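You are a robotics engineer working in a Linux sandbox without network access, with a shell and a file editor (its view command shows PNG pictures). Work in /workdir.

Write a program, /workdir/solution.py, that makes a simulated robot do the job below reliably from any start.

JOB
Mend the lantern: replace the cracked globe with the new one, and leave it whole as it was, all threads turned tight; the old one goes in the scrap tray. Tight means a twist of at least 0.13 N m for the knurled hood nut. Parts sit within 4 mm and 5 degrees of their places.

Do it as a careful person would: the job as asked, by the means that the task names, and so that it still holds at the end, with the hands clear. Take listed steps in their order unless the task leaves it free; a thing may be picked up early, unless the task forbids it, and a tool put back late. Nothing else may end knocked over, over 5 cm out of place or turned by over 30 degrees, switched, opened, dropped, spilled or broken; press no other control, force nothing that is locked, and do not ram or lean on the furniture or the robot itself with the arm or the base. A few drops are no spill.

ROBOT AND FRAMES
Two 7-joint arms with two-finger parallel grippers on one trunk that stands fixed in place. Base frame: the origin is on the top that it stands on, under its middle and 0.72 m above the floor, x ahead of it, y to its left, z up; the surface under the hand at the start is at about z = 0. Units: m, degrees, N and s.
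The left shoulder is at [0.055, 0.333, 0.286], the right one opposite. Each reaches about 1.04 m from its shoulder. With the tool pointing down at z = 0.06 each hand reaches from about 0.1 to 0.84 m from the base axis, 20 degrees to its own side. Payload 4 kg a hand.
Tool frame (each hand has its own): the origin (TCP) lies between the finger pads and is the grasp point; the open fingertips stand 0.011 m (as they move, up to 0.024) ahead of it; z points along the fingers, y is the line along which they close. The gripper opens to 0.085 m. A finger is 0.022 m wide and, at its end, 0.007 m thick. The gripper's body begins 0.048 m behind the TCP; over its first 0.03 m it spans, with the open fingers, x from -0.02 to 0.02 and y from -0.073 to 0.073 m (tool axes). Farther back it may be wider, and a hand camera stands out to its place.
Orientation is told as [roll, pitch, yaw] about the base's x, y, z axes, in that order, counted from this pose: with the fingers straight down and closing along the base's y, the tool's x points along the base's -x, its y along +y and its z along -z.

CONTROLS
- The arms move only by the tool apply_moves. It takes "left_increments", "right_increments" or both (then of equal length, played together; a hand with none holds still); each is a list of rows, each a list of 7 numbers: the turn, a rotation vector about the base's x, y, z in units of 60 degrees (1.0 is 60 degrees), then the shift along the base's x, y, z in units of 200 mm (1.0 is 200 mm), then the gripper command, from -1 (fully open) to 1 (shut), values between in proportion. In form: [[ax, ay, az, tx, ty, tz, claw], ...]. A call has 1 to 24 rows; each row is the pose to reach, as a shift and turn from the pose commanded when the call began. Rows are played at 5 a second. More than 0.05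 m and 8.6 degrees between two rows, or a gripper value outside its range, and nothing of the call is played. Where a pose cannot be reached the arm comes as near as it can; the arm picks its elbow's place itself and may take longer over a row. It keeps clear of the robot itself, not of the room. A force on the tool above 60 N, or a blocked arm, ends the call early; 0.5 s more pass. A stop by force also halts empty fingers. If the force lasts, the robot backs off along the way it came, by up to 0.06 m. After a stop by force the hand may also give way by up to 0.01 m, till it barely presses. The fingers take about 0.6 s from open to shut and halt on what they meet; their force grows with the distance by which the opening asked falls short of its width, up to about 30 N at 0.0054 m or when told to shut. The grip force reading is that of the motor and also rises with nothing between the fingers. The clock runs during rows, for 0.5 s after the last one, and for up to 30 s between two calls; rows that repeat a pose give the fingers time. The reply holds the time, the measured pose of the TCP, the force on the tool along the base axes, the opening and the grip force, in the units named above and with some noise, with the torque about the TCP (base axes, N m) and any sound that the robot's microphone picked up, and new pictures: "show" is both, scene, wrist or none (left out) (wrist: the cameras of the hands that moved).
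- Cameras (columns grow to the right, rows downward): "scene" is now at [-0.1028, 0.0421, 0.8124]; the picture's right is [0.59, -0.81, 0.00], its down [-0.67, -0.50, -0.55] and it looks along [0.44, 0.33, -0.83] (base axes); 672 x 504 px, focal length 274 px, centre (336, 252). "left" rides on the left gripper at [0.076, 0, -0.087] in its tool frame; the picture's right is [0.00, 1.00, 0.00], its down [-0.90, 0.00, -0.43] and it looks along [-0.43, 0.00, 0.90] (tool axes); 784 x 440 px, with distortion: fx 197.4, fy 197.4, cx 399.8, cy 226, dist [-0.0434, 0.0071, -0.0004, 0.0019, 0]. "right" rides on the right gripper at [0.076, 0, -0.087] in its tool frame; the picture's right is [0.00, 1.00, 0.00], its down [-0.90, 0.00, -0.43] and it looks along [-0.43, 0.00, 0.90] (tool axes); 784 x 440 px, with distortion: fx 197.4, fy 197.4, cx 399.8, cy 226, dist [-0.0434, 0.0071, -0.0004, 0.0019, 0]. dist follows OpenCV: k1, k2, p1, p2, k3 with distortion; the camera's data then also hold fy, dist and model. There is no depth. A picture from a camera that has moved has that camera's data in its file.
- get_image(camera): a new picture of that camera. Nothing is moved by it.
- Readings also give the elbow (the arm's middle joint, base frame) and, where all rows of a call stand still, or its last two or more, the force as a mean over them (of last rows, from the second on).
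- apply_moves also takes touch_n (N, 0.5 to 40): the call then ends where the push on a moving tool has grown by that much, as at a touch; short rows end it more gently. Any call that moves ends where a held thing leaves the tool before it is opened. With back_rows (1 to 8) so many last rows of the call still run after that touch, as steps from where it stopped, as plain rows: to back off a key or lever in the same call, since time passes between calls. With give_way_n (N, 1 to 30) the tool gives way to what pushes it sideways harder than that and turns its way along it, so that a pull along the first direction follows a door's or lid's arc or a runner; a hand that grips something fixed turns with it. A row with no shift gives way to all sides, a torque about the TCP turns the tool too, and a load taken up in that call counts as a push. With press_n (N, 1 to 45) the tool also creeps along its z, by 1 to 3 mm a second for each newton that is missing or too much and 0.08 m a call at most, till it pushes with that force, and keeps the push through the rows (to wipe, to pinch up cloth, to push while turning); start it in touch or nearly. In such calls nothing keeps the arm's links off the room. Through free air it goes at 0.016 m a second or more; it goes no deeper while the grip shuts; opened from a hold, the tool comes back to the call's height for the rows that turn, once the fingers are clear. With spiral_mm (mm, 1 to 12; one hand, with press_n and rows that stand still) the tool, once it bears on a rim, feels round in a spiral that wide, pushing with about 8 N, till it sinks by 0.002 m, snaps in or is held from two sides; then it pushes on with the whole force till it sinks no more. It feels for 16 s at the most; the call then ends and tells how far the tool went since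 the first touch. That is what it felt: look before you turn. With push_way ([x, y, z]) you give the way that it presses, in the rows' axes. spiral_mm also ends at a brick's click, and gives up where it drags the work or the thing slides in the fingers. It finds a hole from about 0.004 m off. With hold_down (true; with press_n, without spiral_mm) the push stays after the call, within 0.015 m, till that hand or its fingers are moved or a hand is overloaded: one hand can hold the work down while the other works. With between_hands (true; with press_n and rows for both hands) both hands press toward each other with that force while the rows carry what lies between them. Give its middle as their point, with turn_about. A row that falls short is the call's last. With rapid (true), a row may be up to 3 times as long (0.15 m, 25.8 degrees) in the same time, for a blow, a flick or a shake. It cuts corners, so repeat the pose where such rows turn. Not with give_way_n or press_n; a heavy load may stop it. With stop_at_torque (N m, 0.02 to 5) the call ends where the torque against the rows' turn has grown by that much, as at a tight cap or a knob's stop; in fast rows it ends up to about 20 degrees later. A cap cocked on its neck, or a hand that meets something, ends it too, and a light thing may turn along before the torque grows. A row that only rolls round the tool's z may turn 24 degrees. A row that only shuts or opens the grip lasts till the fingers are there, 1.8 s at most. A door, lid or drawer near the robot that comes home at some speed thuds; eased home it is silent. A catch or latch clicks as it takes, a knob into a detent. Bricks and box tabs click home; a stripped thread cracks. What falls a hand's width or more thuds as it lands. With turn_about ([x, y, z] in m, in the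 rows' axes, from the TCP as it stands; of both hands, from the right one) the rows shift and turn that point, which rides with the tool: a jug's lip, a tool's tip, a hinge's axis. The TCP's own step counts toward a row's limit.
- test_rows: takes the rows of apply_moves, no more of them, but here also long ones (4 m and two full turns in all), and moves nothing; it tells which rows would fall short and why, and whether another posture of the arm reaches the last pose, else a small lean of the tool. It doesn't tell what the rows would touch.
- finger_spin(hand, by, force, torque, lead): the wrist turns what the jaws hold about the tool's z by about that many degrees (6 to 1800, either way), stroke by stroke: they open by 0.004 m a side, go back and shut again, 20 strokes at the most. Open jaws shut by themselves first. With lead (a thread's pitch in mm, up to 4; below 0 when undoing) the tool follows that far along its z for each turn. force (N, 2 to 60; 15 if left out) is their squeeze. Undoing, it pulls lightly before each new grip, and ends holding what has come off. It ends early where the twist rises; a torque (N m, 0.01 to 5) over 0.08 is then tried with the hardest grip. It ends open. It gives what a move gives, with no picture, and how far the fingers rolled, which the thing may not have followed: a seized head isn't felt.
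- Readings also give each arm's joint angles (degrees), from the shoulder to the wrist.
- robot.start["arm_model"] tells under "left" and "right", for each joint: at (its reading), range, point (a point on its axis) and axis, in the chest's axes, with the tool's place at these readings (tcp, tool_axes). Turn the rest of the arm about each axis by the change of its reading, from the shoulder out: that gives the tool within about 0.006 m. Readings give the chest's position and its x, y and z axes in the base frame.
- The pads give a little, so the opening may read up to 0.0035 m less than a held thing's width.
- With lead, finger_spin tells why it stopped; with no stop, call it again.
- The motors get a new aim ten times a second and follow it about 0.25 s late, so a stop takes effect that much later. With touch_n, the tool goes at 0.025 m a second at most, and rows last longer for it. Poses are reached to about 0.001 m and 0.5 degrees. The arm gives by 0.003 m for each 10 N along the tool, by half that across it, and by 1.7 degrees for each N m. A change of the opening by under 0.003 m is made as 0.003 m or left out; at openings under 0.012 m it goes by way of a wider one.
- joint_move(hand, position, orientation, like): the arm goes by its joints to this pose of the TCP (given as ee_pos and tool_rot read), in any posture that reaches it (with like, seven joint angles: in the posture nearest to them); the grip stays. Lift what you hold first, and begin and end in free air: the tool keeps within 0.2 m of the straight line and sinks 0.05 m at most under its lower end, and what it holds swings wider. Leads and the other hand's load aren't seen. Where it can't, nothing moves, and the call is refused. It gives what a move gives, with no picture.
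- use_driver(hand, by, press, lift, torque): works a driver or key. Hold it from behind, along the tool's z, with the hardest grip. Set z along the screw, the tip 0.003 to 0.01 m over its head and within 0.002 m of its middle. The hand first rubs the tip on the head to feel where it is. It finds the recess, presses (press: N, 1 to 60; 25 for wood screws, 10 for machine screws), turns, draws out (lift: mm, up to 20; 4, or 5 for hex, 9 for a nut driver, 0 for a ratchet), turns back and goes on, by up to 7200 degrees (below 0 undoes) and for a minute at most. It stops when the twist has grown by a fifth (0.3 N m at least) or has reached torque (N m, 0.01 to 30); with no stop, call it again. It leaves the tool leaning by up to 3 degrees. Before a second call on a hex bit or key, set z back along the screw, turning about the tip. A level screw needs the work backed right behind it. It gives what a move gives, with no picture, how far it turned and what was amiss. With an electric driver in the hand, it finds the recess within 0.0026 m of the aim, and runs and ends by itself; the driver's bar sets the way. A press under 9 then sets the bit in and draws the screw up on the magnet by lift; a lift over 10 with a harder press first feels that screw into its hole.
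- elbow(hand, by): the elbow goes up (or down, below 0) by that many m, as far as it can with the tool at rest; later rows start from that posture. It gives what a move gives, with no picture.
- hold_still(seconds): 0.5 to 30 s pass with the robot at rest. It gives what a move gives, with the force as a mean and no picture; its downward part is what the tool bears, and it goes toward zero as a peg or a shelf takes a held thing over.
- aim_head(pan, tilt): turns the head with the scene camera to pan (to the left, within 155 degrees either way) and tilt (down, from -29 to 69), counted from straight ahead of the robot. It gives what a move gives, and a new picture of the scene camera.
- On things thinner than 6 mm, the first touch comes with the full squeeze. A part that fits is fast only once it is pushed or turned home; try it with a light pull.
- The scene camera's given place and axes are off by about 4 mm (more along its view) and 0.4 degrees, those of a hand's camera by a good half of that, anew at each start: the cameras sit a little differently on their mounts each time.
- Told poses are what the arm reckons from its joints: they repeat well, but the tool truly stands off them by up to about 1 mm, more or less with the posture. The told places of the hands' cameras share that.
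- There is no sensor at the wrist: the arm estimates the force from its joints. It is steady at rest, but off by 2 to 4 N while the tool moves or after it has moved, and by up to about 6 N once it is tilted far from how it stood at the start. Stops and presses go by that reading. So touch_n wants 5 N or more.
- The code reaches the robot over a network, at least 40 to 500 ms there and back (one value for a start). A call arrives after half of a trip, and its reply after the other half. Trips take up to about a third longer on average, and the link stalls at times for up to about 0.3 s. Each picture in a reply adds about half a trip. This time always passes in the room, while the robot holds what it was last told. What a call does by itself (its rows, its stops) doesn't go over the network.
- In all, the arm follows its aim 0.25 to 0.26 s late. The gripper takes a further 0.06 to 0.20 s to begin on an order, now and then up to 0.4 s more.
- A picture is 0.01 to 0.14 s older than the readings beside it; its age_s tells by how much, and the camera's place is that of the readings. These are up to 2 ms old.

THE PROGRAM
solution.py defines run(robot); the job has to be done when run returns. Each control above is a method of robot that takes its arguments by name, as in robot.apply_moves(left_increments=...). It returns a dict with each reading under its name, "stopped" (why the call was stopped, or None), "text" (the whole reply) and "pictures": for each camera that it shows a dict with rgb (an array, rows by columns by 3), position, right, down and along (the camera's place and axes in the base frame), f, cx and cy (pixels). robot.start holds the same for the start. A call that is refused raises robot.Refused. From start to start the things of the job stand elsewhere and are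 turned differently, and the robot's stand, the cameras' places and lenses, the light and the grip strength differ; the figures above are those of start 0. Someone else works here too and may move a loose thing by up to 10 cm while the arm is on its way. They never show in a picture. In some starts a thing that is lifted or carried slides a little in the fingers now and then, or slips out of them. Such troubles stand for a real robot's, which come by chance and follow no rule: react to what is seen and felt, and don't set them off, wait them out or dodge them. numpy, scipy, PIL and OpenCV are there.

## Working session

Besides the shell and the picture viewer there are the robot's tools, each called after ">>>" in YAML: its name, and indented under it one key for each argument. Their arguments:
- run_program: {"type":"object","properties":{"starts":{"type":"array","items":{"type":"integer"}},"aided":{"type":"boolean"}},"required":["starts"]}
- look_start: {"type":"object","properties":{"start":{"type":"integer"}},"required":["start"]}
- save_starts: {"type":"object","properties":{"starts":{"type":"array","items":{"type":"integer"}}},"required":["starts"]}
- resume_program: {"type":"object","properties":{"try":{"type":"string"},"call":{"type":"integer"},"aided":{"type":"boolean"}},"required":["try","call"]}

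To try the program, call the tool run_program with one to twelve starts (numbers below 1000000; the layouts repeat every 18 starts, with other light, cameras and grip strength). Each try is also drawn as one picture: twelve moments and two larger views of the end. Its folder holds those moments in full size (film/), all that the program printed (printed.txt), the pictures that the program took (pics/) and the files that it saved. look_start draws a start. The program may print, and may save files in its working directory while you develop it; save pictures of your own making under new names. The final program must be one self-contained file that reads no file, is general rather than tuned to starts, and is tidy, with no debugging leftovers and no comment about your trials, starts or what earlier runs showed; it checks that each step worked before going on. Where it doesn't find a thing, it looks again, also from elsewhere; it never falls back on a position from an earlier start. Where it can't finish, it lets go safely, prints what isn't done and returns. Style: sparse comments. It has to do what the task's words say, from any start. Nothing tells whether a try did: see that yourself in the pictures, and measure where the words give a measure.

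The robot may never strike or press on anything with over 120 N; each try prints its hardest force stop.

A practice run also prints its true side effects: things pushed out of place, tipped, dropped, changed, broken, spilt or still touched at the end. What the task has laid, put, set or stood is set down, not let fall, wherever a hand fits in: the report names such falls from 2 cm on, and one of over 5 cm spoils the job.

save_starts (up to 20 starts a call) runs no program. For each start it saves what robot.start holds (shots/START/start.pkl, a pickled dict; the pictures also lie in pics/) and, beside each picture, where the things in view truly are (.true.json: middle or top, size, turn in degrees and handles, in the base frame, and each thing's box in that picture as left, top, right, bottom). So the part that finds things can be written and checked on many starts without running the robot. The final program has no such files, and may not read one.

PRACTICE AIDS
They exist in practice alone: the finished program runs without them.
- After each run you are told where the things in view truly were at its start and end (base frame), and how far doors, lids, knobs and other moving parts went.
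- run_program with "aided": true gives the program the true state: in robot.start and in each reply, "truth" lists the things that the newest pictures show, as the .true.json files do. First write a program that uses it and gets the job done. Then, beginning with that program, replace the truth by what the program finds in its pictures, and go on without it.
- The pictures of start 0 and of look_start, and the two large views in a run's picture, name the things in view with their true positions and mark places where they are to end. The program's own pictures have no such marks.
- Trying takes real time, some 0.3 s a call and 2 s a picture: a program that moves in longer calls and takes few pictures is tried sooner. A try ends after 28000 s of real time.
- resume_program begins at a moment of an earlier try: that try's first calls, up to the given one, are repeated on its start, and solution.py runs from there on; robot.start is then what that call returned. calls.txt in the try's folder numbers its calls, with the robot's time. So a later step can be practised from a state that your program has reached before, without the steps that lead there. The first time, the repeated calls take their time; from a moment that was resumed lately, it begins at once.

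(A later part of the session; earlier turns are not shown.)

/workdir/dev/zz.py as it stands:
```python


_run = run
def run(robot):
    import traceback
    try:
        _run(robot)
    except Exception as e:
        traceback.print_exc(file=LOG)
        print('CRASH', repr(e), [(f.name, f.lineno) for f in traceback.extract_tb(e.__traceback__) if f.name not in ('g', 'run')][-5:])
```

View /tmp/a.png

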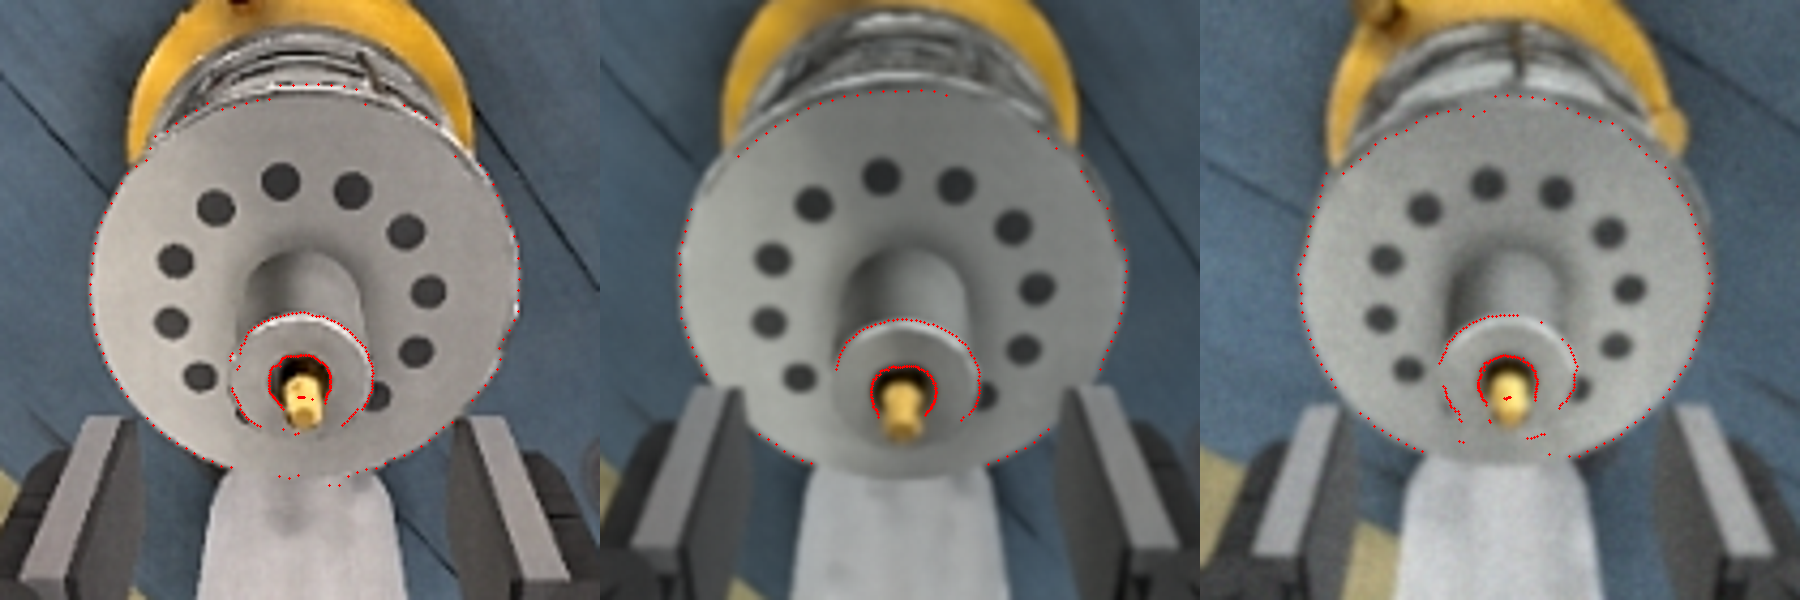

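```bash
cd /workdir; wc -l src/*; cat mk.sh; cat src/a_head.py src/b_view.py src/c_fit.py
```

```text
   65 src/a_head.py
   53 src/b_view.py
  215 src/c_fit.py
  172 src/d_arm.py
  176 src/e_bench.py
  533 src/f_job.py
 1214 total
#!/bin/bash
# mk.sh [extra files]: builds solution.py from src/ plus extras
cd /workdir; if [ $# -gt 0 ]; then cat src/*.py "$@" dev/zz.py > solution.py; else cat src/*.py > solution.py; fi; python -m py_compile solution.py && wc -l solution.py
"""Replace the cracked globe of a storm lantern and put the lantern together again."""
from dataclasses import dataclass, replace

import cv2
import numpy as np
from scipy import ndimage
from scipy.optimize import least_squares
from scipy.signal import fftconvolve
from scipy.spatial import cKDTree
from scipy.spatial.transform import Rotation

UP = np.array([0.0, 0.0, 1.0])
FINGERS_DOWN = np.diag([-1.0, 1.0, -1.0])
CAMERA_IN_TOOL = np.array([0.076, 0.0, -0.087])
FULL_OPEN = 0.085
ROD_TOP = 0.221
TRAY_FLOOR = 0.004


class Trouble(Exception):
    """A step that did not work."""


def unit(v):
    return v / np.linalg.norm(v, axis=-1, keepdims=True)


def dist(a, b):
    return float(np.linalg.norm(np.subtract(a[:2], b[:2])))


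def wrap(degrees):
    return (degrees + 180) % 360 - 180


def heading(degrees):
    a = np.radians(degrees)
    return np.stack([np.cos(a), np.sin(a), np.zeros_like(a)], -1)


def bearing(v):
    return float(np.degrees(np.arctan2(v[1], v[0])))


def at_height(p, z):
    return np.array([p[0], p[1], z])


def turned(rotvec):
    return Rotation.from_rotvec(rotvec, degrees=True).as_matrix()


def turn_between(a, b):
    return Rotation.from_matrix(b @ a.T).as_rotvec(degrees=True)


def attitude(yaw, lean=0.0):
    """Tool axes with the wrist leaning toward `yaw`; the camera is on the opposite side."""
    return Rotation.from_euler('yz', [lean, yaw], degrees=True).as_matrix() @ FINGERS_DOWN


def tilt_of(axis):
    return float(np.degrees(np.arccos(np.clip(axis[2], -1, 1))))


class View:
    """A picture and the camera that took it."""

    def __init__(self, picture, mount=np.zeros(6)):
        self.picture = picture
        self.image = cv2.GaussianBlur(picture['rgb'].astype(np.float32), (0, 0), 0.6)
        told = np.array([picture['right'], picture['down'], picture['along']]).T
        self.told_axes = Rotation.from_matrix(told).as_matrix()
        self.hidden = np.zeros(self.image.shape[:2], np.uint8)
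        self.remount(mount)

    def remount(self, mount):
        self.eye = self.picture['position'] + self.told_axes @ mount[:3]
        self.axes = self.told_axes @ turned(mount[3:])

    def project(self, points):
        pic = self.picture
        d = (np.asarray(points, float) - self.eye) @ self.axes
        depth = np.maximum(d[..., 2], 1e-4)
        x, y = np.clip(d[..., 0] / depth, -9, 9), np.clip(d[..., 1] / depth, -9, 9)
        k1, k2, p1, p2, k3 = pic.get('dist', np.zeros(5))
        r2 = x * x + y * y
        k = 1 + r2 * (k1 + r2 * (k2 + r2 * k3))
        u = x * k + 2 * p1 * x * y + p2 * (r2 + 2 * x * x)
        v = y * k + p1 * (r2 + 2 * y * y) + 2 * p2 * x * y
        return np.stack([pic['cx'] + pic['f'] * u, pic['cy'] + pic.get('fy', pic['f']) * v], -1)

    def sample(self, pixels, image=None, how=cv2.INTER_CUBIC):
        pixels = np.atleast_2d(pixels[..., 0]).astype(np.float32), np.atleast_2d(pixels[..., 1]).astype(np.float32)
        return cv2.remap(self.image if image is None else image, *pixels, how)

    def shows(self, pixels):
        rows, columns = self.hidden.shape
        inside = np.all((pixels > 2) & (pixels < [columns - 3, rows - 3]), -1)
        return inside & (self.sample(pixels, self.hidden, cv2.INTER_NEAREST).reshape(inside.shape) == 0)

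    def colours(self, points):
        return self.sample(self.project(points), how=cv2.INTER_LINEAR).reshape(*np.shape(points))


def plane(centre, half, step):
    """A level square of points; rows run along y and columns along x."""
    n = int(round(half / step))
    x, y = np.meshgrid(np.arange(-n, n + 1) * step, np.arange(-n, n + 1) * step)
    return np.asarray(centre) + np.stack([x, y, np.zeros_like(x)], -1)


def circle(foot, axis, radius, height, count=120):
    a = unit(np.cross([0.0, 1.0, 0.0], axis))
    spokes = heading(np.arange(count) * 360.0 / count)[:, :2] @ [a, np.cross(axis, a)]
    return foot + height * axis + radius * spokes


def is_bench(c):
    return (c[..., 2] > 1.16 * c[..., 0]) & (c[..., 2] > 1.02 * c[..., 1]) & (c[..., 1] > c[..., 0]) & (c[..., 2] > 40)


def is_yellow(c):
    return (c[..., 2] < 0.5 * c[..., 0]) & (c[..., 1] > 0.66 * c[..., 0]) & (c[..., 1] < 0.92 * c[..., 0]) & (c[..., 0] > 140)


def is_brass(c):
    return (c[..., 2] < 0.68 * c[..., 0]) & (c[..., 1] > 0.62 * c[..., 0]) & (c[..., 1] < 0.97 * c[..., 0]) & (c[..., 0] > 60)


def is_red(c):
    return (c[..., 0] > 1.6 * c[..., 1]) & (c[..., 0] > 1.5 * c[..., 2]) & (c[..., 0] > 50)


def is_steel(c):
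    return (c.min(-1) > 0.76 * c.max(-1)) & (c[..., 0] > 100)


def is_glass(c):
    return (c[..., 2] > 0.72 * c[..., 0]) & (c[..., 2] > 40)


@dataclass(frozen=True)
class Part:
    """A round part of the lantern. Heights count from its foot."""
    name: str
    seat: float         # height of its foot on the lantern
    height: float
    radius: float
    rings: tuple        # (radius, height, edge); edge 1: lighter inside, -1: darker inside, 0: any change
    face: tuple         # (radius, height, colour test) of a circle on its surface
    grip_height: float
    width: float        # opening when held
    opening: float      # opening on the way in
    bore: float         # height of the opening that has to be lined up
    entry: float        # how far above its seat that opening comes into play
    play: float
    window: float = 1.0  # radius of the opening on top through which its lower rings are seen


GLOBE_RINGS = ((0.0405, 0.078, 1), (0.0375, 0.078, -1), (0.0375, 0.0, -1))
NUT = Part('hood nut', 0.213, 0.0165, 0.012, ((0.012, 0.0108, 1),), (0.006, 0.014, is_brass),
           grip_height=0.026, width=0.023, opening=0.045, bore=0.0, entry=0.008, play=0.001)
HOOD = Part('hood', 0.177, 0.036, 0.064, ((0.064, 0.001, 0), (0.0037, 0.036, -1)), (0.05, 0.008, is_brass),
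            grip_height=0.0445, width=0.0517, opening=0.072, bore=0.035, entry=0.01, play=0.001)
BAFFLE = Part('heat baffle', 0.173, 0.036, 0.045, ((0.045, 0.003, 1), (0.0125, 0.036, 1), (0.0057, 0.036, -1)),
              (0.037, 0.004, is_steel), grip_height=0.0415, width=0.0239, opening=0.048, bore=0.003, entry=0.047, play=0.001)
GUARD = Part('globe guard', 0.09, 0.083, 0.047, ((0.0467, 0.0825, 1), (0.0335, 0.083, -1), (0.0436, 0.0, -1)),
             (0.04, 0.083, is_steel), grip_height=0.081, width=0.0157, opening=0.025, bore=0.0, entry=0.082, play=0.002,
             window=0.031)
OLD_GLOBE = Part('cracked globe', 0.09, 0.078, 0.0405, GLOBE_RINGS, (0.039, 0.078, is_glass),
                 grip_height=0.065, width=0.08, opening=FULL_OPEN, bore=0.0, entry=0.012, play=0.002)
NEW_GLOBE = replace(OLD_GLOBE, name='new globe', face=(0.02, 0.03, is_glass))

STANDING = np.array([0.004, 0.004, 0.0006, 0.05, 0.05, 0.15])
LOOSE = np.array([0.004, 0.004, 0.004, 4.0, 4.0, 0.15])


@dataclass
class Sighting:
    foot: np.ndarray
    axis: np.ndarray
    support: float


def finger_reach(width):
    return 0.011 + np.sqrt(0.05715 ** 2 - (width / 2 - 0.0054) ** 2) - 0.0435


def mask_gripper(view, p, R, width):
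    """Marks the pixels that the hand's own gripper hides."""
    def slab(x, y0, y1, z):
        return [[sx * x, y, z] for sx in (-1, 1) for y in (y0, y1)]

    tip, gap = finger_reach(width), width / 2
    solids = [slab(0.0115, gap - 0.0005, gap + 0.008, tip) + slab(0.0115, gap - 0.0005, gap + 0.01, tip - 0.038),
              slab(0.012, gap + 0.004, gap + 0.012, tip - 0.024) + slab(0.014, gap + 0.003, gap + 0.03, tip - 0.056),
              slab(0.02, gap + 0.001, gap + 0.013, tip - 0.04) + slab(0.02, 0.006, 0.02, -0.07),
              slab(0.014, gap + 0.015, gap + 0.031, tip - 0.052) + slab(0.016, 0.045, 0.075, -0.085),
              slab(0.018, 0.0, 0.02, -0.052) + slab(0.035, 0.0, 0.045, -0.085)]
    view.hidden = np.zeros(view.image.shape[:2], np.uint8)
    for solid in solids:
        for side in (-1, 1):
            outline = view.project(p + np.multiply(solid, [1, side, 1]) @ R.T)
            cv2.fillConvexPoly(view.hidden, cv2.convexHull(outline.round().astype(np.int32)), 1)


def trace(view, points, reach, edge, unhidden=True):
    """Finds the edge near a closed curve: its pixels, normals, and which are found and visible."""
    pixels = view.project(points)
    along = np.roll(pixels, -1, 0) - np.roll(pixels, 1, 0)
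    normal = unit(along[:, ::-1] * [1, -1] + 1e-9)
    normal *= np.sign(np.sum(normal * (pixels - pixels.mean(0))))
    steps = np.arange(-reach - 1, reach + 1.01, 0.25)
    profile = view.sample(pixels[:, None] + steps[:, None] * normal[:, None])
    change, steps = profile[:, :-4] - profile[:, 4:], steps[2:-2]
    strength = edge * change @ [1.0, 0.5, 0.1] if edge else np.linalg.norm(change, axis=-1)
    k = np.argmax(strength * (1 - 0.3 * (steps / (reach + 1)) ** 2), 1).clip(1, len(steps) - 2)
    a, b, c = (strength[np.arange(len(k)), k + i] for i in (-1, 0, 1))
    offset = steps[k] + 0.25 * np.clip(0.5 * (a - c) / np.minimum(a - 2 * b + c, -1e-6), -1, 1)
    visible = view.shows(pixels) & unhidden
    return pixels + offset[:, None] * normal, normal, visible & (b > 4) & (np.abs(offset) < reach), visible


def adjust(misses, slack, x, scale):
    """Robust least squares on pixel misses, with `slack` as the spread expected of each unknown."""
    def cost(x):
        e = misses(x)
        return np.r_[np.sign(e) * scale * np.sqrt(np.log1p((e / scale) ** 2)), 0.5 * x / slack]
    return least_squares(cost, x, x_scale=slack, max_nfev=15).x


def fit_part(views, part, foot, axis=UP, slack=STANDING, reaches=(5, 3, 1.5, 1.5)):
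    """Fits the part's rings to the pictures, starting from a rough pose."""
    pairs = [(view, ring) for view in views for ring in part.rings]
    pivot = part.rings[0][1]

    def pose(x):
        tilted = turned([x[3], x[4], 0]) @ axis
        return foot + x[:3] + pivot * (axis - tilted), tilted

    def outline(x, ring):
        return circle(*pose(x), ring[0], ring[1], 120 if ring[0] > 0.02 else 60)

    def unhidden(x, view, ring):
        base, up = pose(x)
        points = outline(x, ring)
        rays = view.eye - points
        crossings = points + rays * ((part.height - ring[1]) / (rays @ up))[:, None]
        return (np.linalg.norm(crossings - base - part.height * up, axis=1) < part.window) | (ring[1] > 0)

    def misses(x):
        return np.concatenate([(np.sum((view.project(outline(x, ring)) - pixels) * normal, 1) + x[5] * (ring[2] or 1))[found]
                               for (view, ring), (pixels, normal, found, _) in zip(pairs, marks)])

    x = np.zeros(6)
    for reach in reaches:
        marks = [trace(view, outline(x, ring), reach, ring[2], unhidden(x, view, ring)) for view, ring in pairs]
        x = adjust(misses, slack, x, max(0.3, reach / 5))
    visible = sum(mark[3].sum() for mark in marks)
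    support = np.sum(np.abs(misses(x)) < 0.6) / max(visible, 25 * len(views))
    radius, height, has_colour = part.face
    face = circle(*pose(x), radius, height, 40)
    matches = np.concatenate([has_colour(view.colours(face))[view.shows(view.project(face))] for view in views])
    return Sighting(*pose(x), float(support) if matches.sum() > 0.6 * len(matches) else 0.0)


def ring_scores(view, points, radius, step):
    """How well a ring of this radius is outlined round each of the points of a plane."""
    colours = view.colours(points)
    gx, gy = (cv2.Sobel(colours, cv2.CV_32F, *order) / 8 for order in ((1, 0), (0, 1)))
    field = np.sum((gx + 1j * gy) ** 2, -1) / (np.sum(gx ** 2 + gy ** 2, -1) + 12)
    field *= view.shows(view.project(points))
    x, y, _ = np.moveaxis(plane(np.zeros(3), radius + 3 * step, step), -1, 0)
    weight = np.exp(-0.5 * ((np.hypot(x, y) - radius) / (0.8 * step)) ** 2)
    return fftconvolve(field, weight * np.exp(-2j * np.arctan2(y, x)) / weight.sum(), 'same').real


def search_part(views, part, near, within, step=0.0015, slack=STANDING):
    """The upright places round `near` that look most like the part, best first."""
    radius, height, _ = part.rings[0]
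    points = plane(near + height * UP, within + radius + 3 * step, step)
    score = sum(ring_scores(view, points, radius, step) for view in views)
    score[np.linalg.norm(points[..., :2] - near[:2], axis=-1) > within] = -np.inf
    peaks = np.argwhere((score == ndimage.maximum_filter(score, 9)) & (score > 0.15))
    peaks = sorted(map(tuple, peaks), key=lambda peak: -score[peak])[:6]
    sightings = [fit_part(views, part, points[peak] - height * UP, slack=slack, reaches=(3, 1.5, 1.5)) for peak in peaks]
    return sorted(sightings, key=lambda sighting: -sighting.support)


def calibrate(views, foot):
    """The camera's mounting error and the hood's place, from several views of the hood's rim."""
    radius, height, edge = HOOD.rings[0]
    slack = np.array([0.003, 0.003, 0.008, 0.3, 0.3, 0.3, 0.006, 0.006, 0.2])

    def rim(x):
        for view in views:
            view.remount(x[:6])
        return circle(foot + [x[6], x[7], 0], UP, radius, height)

    def misses(x):
        points = rim(x)
        return np.concatenate([(np.sum((view.project(points) - pixels) * normal, 1) + x[8])[found]
                               for view, (pixels, normal, found, _) in zip(views, marks)])

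    x = np.zeros(9)
    for reach in (12, 6, 3, 1.5, 1.5):
        points = rim(x)
        marks = [trace(view, points, reach, edge) for view in views]
        x = adjust(misses, slack, x, max(0.3, reach / 5))
    support = np.sum(np.abs(misses(x)) < 0.6) / (120 * len(views))
    return x[:6], Sighting(foot + [x[6], x[7], 0], UP, support)


def sight_rod(view, top):
    """How far the rod's brass tip lies to the side of `top`: that direction and the distance, or None."""
    step, across = 0.0002, unit(np.cross(UP, view.eye - top))
    steps = np.arange(-70, 71) * step
    colours = view.colours(top + steps[:, None] * across - np.linspace(0.001, 0.006, 6)[:, None, None] * UP)
    brass = np.mean((colours[..., 0] - colours[..., 2]) / (colours[..., 0] + colours[..., 2] + 20), 0)
    peak = np.argmax(ndimage.uniform_filter1d(brass, 25))
    ends = []
    for way in (-1, 1):
        run = brass[peak::way][:35]
        inside = np.median(run[:10])
        level = (inside + run.min()) / 2
        k = np.argmax(run < level)
        if k == 0 or inside < 0.1 or inside - run.min() < 0.12:
            return None
        ends.append(steps[peak] + way * step * (k - (level - run[k]) / (run[k - 1] - run[k])))
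    return (across[:2], np.mean(ends)) if 0.004 < ends[1] - ends[0] < 0.0085 else None
```

```bash
cd /workdir; cat src/d_arm.py src/e_bench.py
```

```text
class Link:
    """The robot with its newest readings."""

    def __init__(self, robot):
        self.robot, self.readings = robot, dict(robot.start)

    def call(self, control, **arguments):
        try:
            reply = getattr(self.robot, control)(**arguments)
        except self.robot.Refused as refusal:
            raise Trouble(f'{control} was refused: {refusal}') from None
        self.readings.update(reply)
        return reply


class Arm:
    """One arm: its kinematic model, its readings and its plain moves."""

    def __init__(self, link, side):
        self.link, self.side = link, side
        model, chest = link.readings['arm_model'][side], np.array(link.readings['chest position'])
        self.zero, self.limits = np.array(model['at']), np.array(model['range'])
        self.pivots, self.hinges = np.array(model['point']) + chest, np.array(model['axis'])
        self.zero_pose = np.array(model['tcp']) + chest, np.array(model['tool_axes']).T
        self.base = at_height(self.pivots[0], 0)
        self.mount = np.zeros(6)
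        self.claw = 1 - 2 * min(self.width, FULL_OPEN) / FULL_OPEN

    def reading(self, name):
        return np.array(self.link.readings[f'{self.side}_{name}'], float)

    @property
    def p(self):
        return self.reading('ee_pos')

    @property
    def R(self):
        return Rotation.from_euler('xyz', self.reading('tool_rot'), degrees=True).as_matrix() @ FINGERS_DOWN

    @property
    def width(self):
        return float(self.reading('grip_width'))

    @property
    def joints(self):
        return self.reading('joint angles')

    def forward(self, joints):
        """The tool's pose, and a point and the direction of each joint's axis."""
        R, t, points, hinges = np.eye(3), np.zeros(3), [], []
        for turn, pivot, hinge in zip(turned(self.hinges * (joints - self.zero)[:, None]), self.pivots, self.hinges):
            points.append(R @ pivot + t)
            hinges.append(R @ hinge)
            t, R = t + R @ (pivot - turn @ pivot), R @ turn
        return R @ self.zero_pose[0] + t, R @ self.zero_pose[1], np.array(points), np.array(hinges)

    def solve(self, p, R):
        """The elbow-up joint angles for a pose, or None."""
        azimuth = bearing(p - 0.31 * R[:, 2] - self.base)
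        roll = wrap(azimuth + 90 - bearing(-R[:, 1])) * (1 if self.side == 'left' else -1)
        joints = np.array([azimuth * self.hinges[0, 2], 20, 0, 100, 0, 60, roll])
        free = [0, 1, 3, 4, 5, 6]
        for _ in range(30):
            q, B, points, hinges = self.forward(joints)
            miss = np.r_[(p - q) / 0.3, np.radians(turn_between(B, R))]
            if np.abs(miss).max() < 1e-4:
                joints = wrap(joints)
                return joints if joints[3] > 0 and joints[5] > 0 else None
            J = np.c_[np.cross(hinges, q - points) / 0.3, hinges][free]
            step = np.degrees(np.linalg.solve(J @ J.T + 1e-4 * np.eye(6), J @ miss))
            joints[free] += step * min(1, 25 / np.abs(step).max())
        return None

    def sweep(self, begin, end, step):
        """The tool's poses on the straight way between two sets of joint angles."""
        fine = [self.forward(joints)[:2] for joints in np.linspace(begin, end, 41)]
        strides = [max(np.linalg.norm(q - p) / step, np.linalg.norm(turn_between(R, B)) / 7.5, 1e-6)
                   for (p, R), (q, B) in zip(fine, fine[1:])]
        along = np.r_[0, np.cumsum(strides)]
        shares = np.interp(np.linspace(0, along[-1], int(along[-1]) + 2)[1:], along, np.linspace(0, 1, 41))
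        return [self.forward(begin + s * (end - begin))[:2] for s in shares]

    def swing(self, p, R, step=0.035):
        """Goes to a pose by the joints' way, which cannot run into their ends."""
        begin, end = self.solve(self.p, self.R), self.solve(p, R)
        if begin is None or end is None:
            raise Trouble(f'the {self.side} arm cannot reach a pose')
        poses = self.sweep(begin, end, step)
        for k in range(0, len(poses), 12):
            self.raise_elbow()
            stopped = self.follow(poses[k:k + 12])
            if stopped:
                return stopped
        return self.raise_elbow()

    def raise_elbow(self):
        """The elbow wanders while the tool moves; this brings it back up."""
        joints = self.solve(self.p, self.R)
        if joints is not None and np.linalg.norm(self.forward(joints)[2][3] - self.reading('elbow')) > 0.07:
            self.link.call('elbow', hand=self.side, by=0.3)

    def rows(self, rows, **options):
        """Plays (turn, shift) rows. Returns why the call stopped, or None."""
        increments = [[*map(float, turn / 60), *map(float, shift / 0.2), float(self.claw)] for turn, shift in rows]
        reply = self.link.call('apply_moves', **{f'{self.side}_increments': increments}, **options)
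        if 'out of reach' in reply['text']:
            raise Trouble(f'the {self.side} arm fell short of a pose')
        return reply['stopped']

    def follow(self, poses, **options):
        """Goes through these poses, counting each call from the measured pose."""
        for k in range(0, len(poses), 20):
            p, R = self.p, self.R
            stopped = self.rows([(turn_between(R, B), q - p) for q, B in poses[k:k + 20]], **options)
            if stopped:
                return stopped
        return None

    def line(self, p, R=None, step=0.03, **options):
        start, begin = self.p, self.R
        turn = turn_between(begin, begin if R is None else R)
        count = int(np.ceil(max(np.linalg.norm(p - start) / step, np.linalg.norm(turn) / 7, 1)))
        shares = np.arange(1, count + 1) / count
        return self.follow([(start + s * (p - start), turned(s * turn) @ begin) for s in shares], **options)

    def jump(self, p, R):
        """Goes to a pose in the elbow-up posture from any posture."""
        joints = self.solve(p, R)
        if joints is None:
            raise Trouble(f'the {self.side} arm cannot reach a pose')
        angles = Rotation.from_matrix(R @ FINGERS_DOWN).as_euler('xyz', degrees=True)
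        self.link.call('joint_move', hand=self.side, position=p.tolist(), orientation=angles.tolist(), like=joints.tolist())

    def rise(self, by, step=0.02, **options):
        """Goes straight up, or down if `by` is below zero."""
        count = int(np.ceil(abs(by) / step))
        for first in range(0, count, 24):
            shifts = np.arange(1, min(24, count - first) + 1) * by / count
            stopped = self.rows([(np.zeros(3), shift * UP) for shift in shifts], **options)
            if stopped:
                return stopped
        return None

    def roll(self, by, lift=0.0, **options):
        count = int(np.ceil(abs(by) / 11.5))
        return self.rows([(s * by * UP, s * lift * UP) for s in np.arange(1, count + 1) / count], **options)

    def settle(self, p, R, within=0.0004):
        """Lines up exactly. Friction swallows small steps, so each correction comes in afresh from one side."""
        outward = unit(at_height(p, 0) - self.base)
        back = 0.003 * (np.cross(UP, outward) + outward) + 0.006 * UP
        for _ in range(4):
            if dist(p, self.p) < within and abs(p[2] - self.p[2]) < 0.0015 and np.linalg.norm(turn_between(self.R, R)) < 0.6:
                return
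            askew = np.linalg.norm(turn_between(self.R, R)) > 0.35
            self.follow([(p + s * back, R if askew else self.R) for s in (1, 1, 0.6, 0.25, 0, 0)])

    def grip(self, width):
        self.claw = 1 - 2 * width / FULL_OPEN
        return self.rows([(np.zeros(3), np.zeros(3))])

    def spin(self, by, **options):
        reply = self.link.call('finger_spin', hand=self.side, by=by, force=25, lead=float(np.sign(by)), **options)
        self.claw = 1 - 2 * self.width / FULL_OPEN
        return abs(reply['fingers rolled']), reply['stopped'] or ''

    def look(self):
        view = View(self.link.call('get_image', camera=self.side)['pictures'][self.side], self.mount)
        mask_gripper(view, self.p, self.R, self.width)
        return view


def find_lantern(views):
    """Likely places of the lantern, from its round yellow hood, best first."""
    step, (radius, height, _) = 0.005, HOOD.rings[0]
    points = plane([0.1, 0, HOOD.seat + height], 0.9, step)
    r = np.linalg.norm(plane(np.zeros(3), 0.1, step), axis=-1)
    disc, border = (mask / mask.sum() for mask in (r < radius - 0.008, (r > radius + 0.012) & (r < 0.1)))
    score = sum(fftconvolve(is_yellow(view.colours(points)), disc - border, 'same').clip(0) ** 2 for view in views)
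    peaks = np.argwhere((score == ndimage.maximum_filter(score, 15)) & (score > 0.25))
    return [at_height(points[peak], 0) for peak in sorted(map(tuple, peaks), key=lambda peak: -score[peak])[:3]]


def find_tray(views, near, within):
    """The middle of the red tray, from the view that shows its rim best."""
    step, best = 0.003, (0.025, None)
    points = plane(at_height(near, 0.027), within + 0.11, step)
    for view in views:
        red = cv2.morphologyEx(is_red(view.colours(points)).astype(np.uint8), cv2.MORPH_CLOSE, np.ones((5, 5)))
        for contour in cv2.findContours(red, cv2.RETR_EXTERNAL, cv2.CHAIN_APPROX_SIMPLE)[0]:
            middle, sides, _ = cv2.minAreaRect(contour)
            middle = points[0, 0] + np.r_[middle, 0] * step
            miss = np.abs(np.sort(sides) * step - [0.14, 0.15]).sum() + 0.01 * dist(middle, view.eye) / view.eye[2]
            if miss < best[0] and cv2.contourArea(contour) > 0.7 * sides[0] * sides[1]:
                best = miss, at_height(middle, TRAY_FLOOR)
    return best[1]


def find_on_bench(views, part, near, within, step=0.002):
    """Where the part stands, if two of the views agree on it or one is sure."""
    best = (0.5, None)
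    for sighting in search_part(views, part, near, within, step):
        supports = sorted(fit_part([view], part, sighting.foot, reaches=(1.5,)).support for view in views)
        if np.mean(supports[-2:]) > best[0]:
            best = np.mean(supports[-2:]), at_height(sighting.foot, near[2])
    return best[1]


def bare_bench(view):
    """The pixels that show the bench's blue paint and not the robot's bluish mast."""
    blue = is_bench(view.image) & (view.hidden == 0)
    green = ndimage.uniform_filter(view.image[..., 1], 3) / (ndimage.uniform_filter(view.image[..., 0], 3) + 1)
    if blue.any():
        blue &= green > 0.91 * np.median(green[blue])
    return ndimage.binary_erosion(ndimage.binary_closing(blue, iterations=2), iterations=2).astype(np.uint8)


def large_patches(mask, least):
    labels, _ = ndimage.label(mask)
    return mask & (np.bincount(labels.ravel())[labels] >= least)


class Bench:
    """What is free on the bench and what stands in the way."""
    STEP, TALLEST = 0.01, 0.28

    def __init__(self, arms):
        self.posts = {'mast foot': (np.zeros(3), 0.05, 0.3), 'mast': (np.array([-0.09, 0, 0]), 0.07, 0.9)}
        self.posts.update({arm.side: (arm.base, 0.05, 0.33) for arm in arms})
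        self.clutter = self.ground = self.room = None

    def stand(self, name, foot, radius, height):
        self.posts[name] = (foot, radius, height)

    def survey(self, views, centre):
        """Carves out all the space through which some picture shows bare bench."""
        self.ground = plane(at_height(centre, 0), 0.7, self.STEP)
        bare = [bare_bench(view) for view in views]

        def seen_through(points):
            return sum(view.sample(view.project(points), mask, cv2.INTER_NEAREST) * (view.eye[2] > points[..., 2] + 0.05)
                       for view, mask in zip(views, bare))

        free = ndimage.binary_opening(seen_through(self.ground) >= 2)
        labels, _ = ndimage.label(free)
        sizes = np.bincount(labels[free])
        if not len(sizes):
            raise Trouble('the bench was not found')
        free = labels == np.argmax(sizes)
        hull = np.zeros(free.shape, np.uint8)
        cv2.fillConvexPoly(hull, cv2.convexHull(np.argwhere(free)[:, ::-1].astype(np.int32)), 1)
        for foot, radius, _ in self.posts.values():
            free |= (np.linalg.norm(self.ground[..., :2] - foot[:2], axis=-1) < radius + 0.025) & (hull > 0)
        covered = large_patches(ndimage.binary_opening((hull > 0) & ~free, iterations=2), 60)
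        solid, voxels = covered, []
        for z in np.arange(0.005, self.TALLEST, self.STEP):
            solid = solid & (seen_through(self.ground + z * UP) == 0)
            if z < 0.03:
                covered = solid
            voxels.append(self.ground[solid] + z * UP)
        self.room = ndimage.distance_transform_edt((hull > 0) & ~covered) * self.STEP
        self.clutter = cKDTree(np.vstack(voxels + [-UP[None]]))

    def clearance(self, spheres, ignore=()):
        """The least gap between spheres, given as rows of x, y, z and radius, and anything known."""
        centres, radii = spheres[:, :3], spheres[:, 3]
        gap = np.inf if self.clutter is None else np.min(self.clutter.query(centres)[0] - radii) - 0.005
        for name, (foot, radius, height) in self.posts.items():
            if name not in ignore:
                beside = np.linalg.norm(centres[:, :2] - foot[:2], axis=1) - radius
                above = np.abs(centres[:, 2] - foot[2] - height / 2) - height / 2
                gap = min(gap, np.min(np.hypot(beside.clip(0), above.clip(0)) - radii))
        return gap

    def free_places(self, part, near):
        """Places where the part could stand, best first: roomy ones near `near`."""
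        room = self.room - part.radius
        for name, (foot, radius, _) in self.posts.items():
            if name != part.name:
                room = np.minimum(room, np.linalg.norm(self.ground[..., :2] - foot[:2], axis=-1) - radius - part.radius)
        merit = np.minimum(room, 0.06) - 0.12 * np.linalg.norm(self.ground[..., :2] - near[:2], axis=-1)
        places, merit = self.ground[::2, ::2][room[::2, ::2] > 0.02], merit[::2, ::2][room[::2, ::2] > 0.02]
        return list(places[np.argsort(-merit)])


def hand_spheres(width):
    y = width / 2
    pairs = [(0, y + 0.004, 0.008, 0.012), (0, y + 0.008, -0.015, 0.015), (0, y + 0.015, -0.04, 0.02),
             (0, 0.05, -0.07, 0.025), (0.058, 0.025, -0.17, 0.026)]
    singles = [(0, 0, -0.09, 0.04), (*CAMERA_IN_TOOL, 0.02)] + [(0, 0, z, 0.047) for z in np.arange(-0.13, -0.33, -0.04)]
    return np.array(pairs + [(x, -y, z, r) for x, y, z, r in pairs] + singles)


def arm_spheres(arm, joints, carried):
    """Spheres that cover the forearm and, given in tool axes, the hand and its load."""
    p, R, points, _ = arm.forward(joints)
    forearm = np.linspace(points[3], p - 0.31 * R[:, 2], 8)
    return np.vstack([np.c_[p + carried[:, :3] @ R.T, carried[:, 3]], np.c_[forearm, np.full(8, 0.048)]])


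def strain(joints):
    """0 for an easy posture, more toward the joints' ends, infinite beyond what is safe."""
    if joints is None:
        return np.inf
    _, shoulder, _, elbow, twist, wrist, roll = np.abs(joints)
    near_end = np.array([(shoulder - 80) / 30, (elbow - 134) / 9, (35 - elbow) / 20, (twist - 70) / 70,
                         (28 - wrist) / 20, (wrist - 103) / 11, (roll - 120) / 48]).clip(0)
    return np.inf if near_end.max() > 1 else float(np.sum(near_end ** 2) + roll / 600)


@dataclass(frozen=True)
class Stance:
    """How the hand takes a part; `side` is the side on which the guard's ring is pinched."""
    yaw: float
    lean: float
    side: int = 0

    @property
    def R(self):
        return attitude(self.yaw, self.lean)

    def grip_point(self, part, foot):
        beside = self.R @ [0, self.side * 0.0383, -0.0145] if self.side else 0
        return foot + part.grip_height * UP + beside


def rate_stance(arm, bench, part, foot, stance, ignore):
    p, R, carried = stance.grip_point(part, foot), stance.R, hand_spheres(part.opening)
    postures = [arm.solve(p + lift * UP, R) for lift in (0, 0.06, 0.16)]
    cost = max(map(strain, postures))
    if cost == np.inf:
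        return cost
    gap = min(bench.clearance(arm_spheres(arm, joints, carried), ignore) for joints in postures)
    return np.inf if gap < 0.004 else cost + 3 * max(0, 1 - gap / 0.04) ** 2 + (stance.lean < 0)


def best_stance(arm, bench, part, foot, ignore, like=None):
    """The cost and the stance for handling the part there. With `like`, only the yaw may differ."""
    if like:
        kinds = [(like.lean, like.side)]
    else:
        leaning = [(35, 0), (-35, 0)]
        kinds = {GUARD: [(35, 1), (35, -1)], OLD_GLOBE: leaning, NEW_GLOBE: leaning}.get(part, [(0, 0)])
    azimuth = bearing(foot - arm.base)
    stances = [Stance(wrap(azimuth + turn), lean, side) for lean, side in kinds for turn in range(0, 360, 10 if lean else 30)]
    return min(((rate_stance(arm, bench, part, foot, stance, ignore), stance) for stance in stances), key=lambda rated: rated[0])
```

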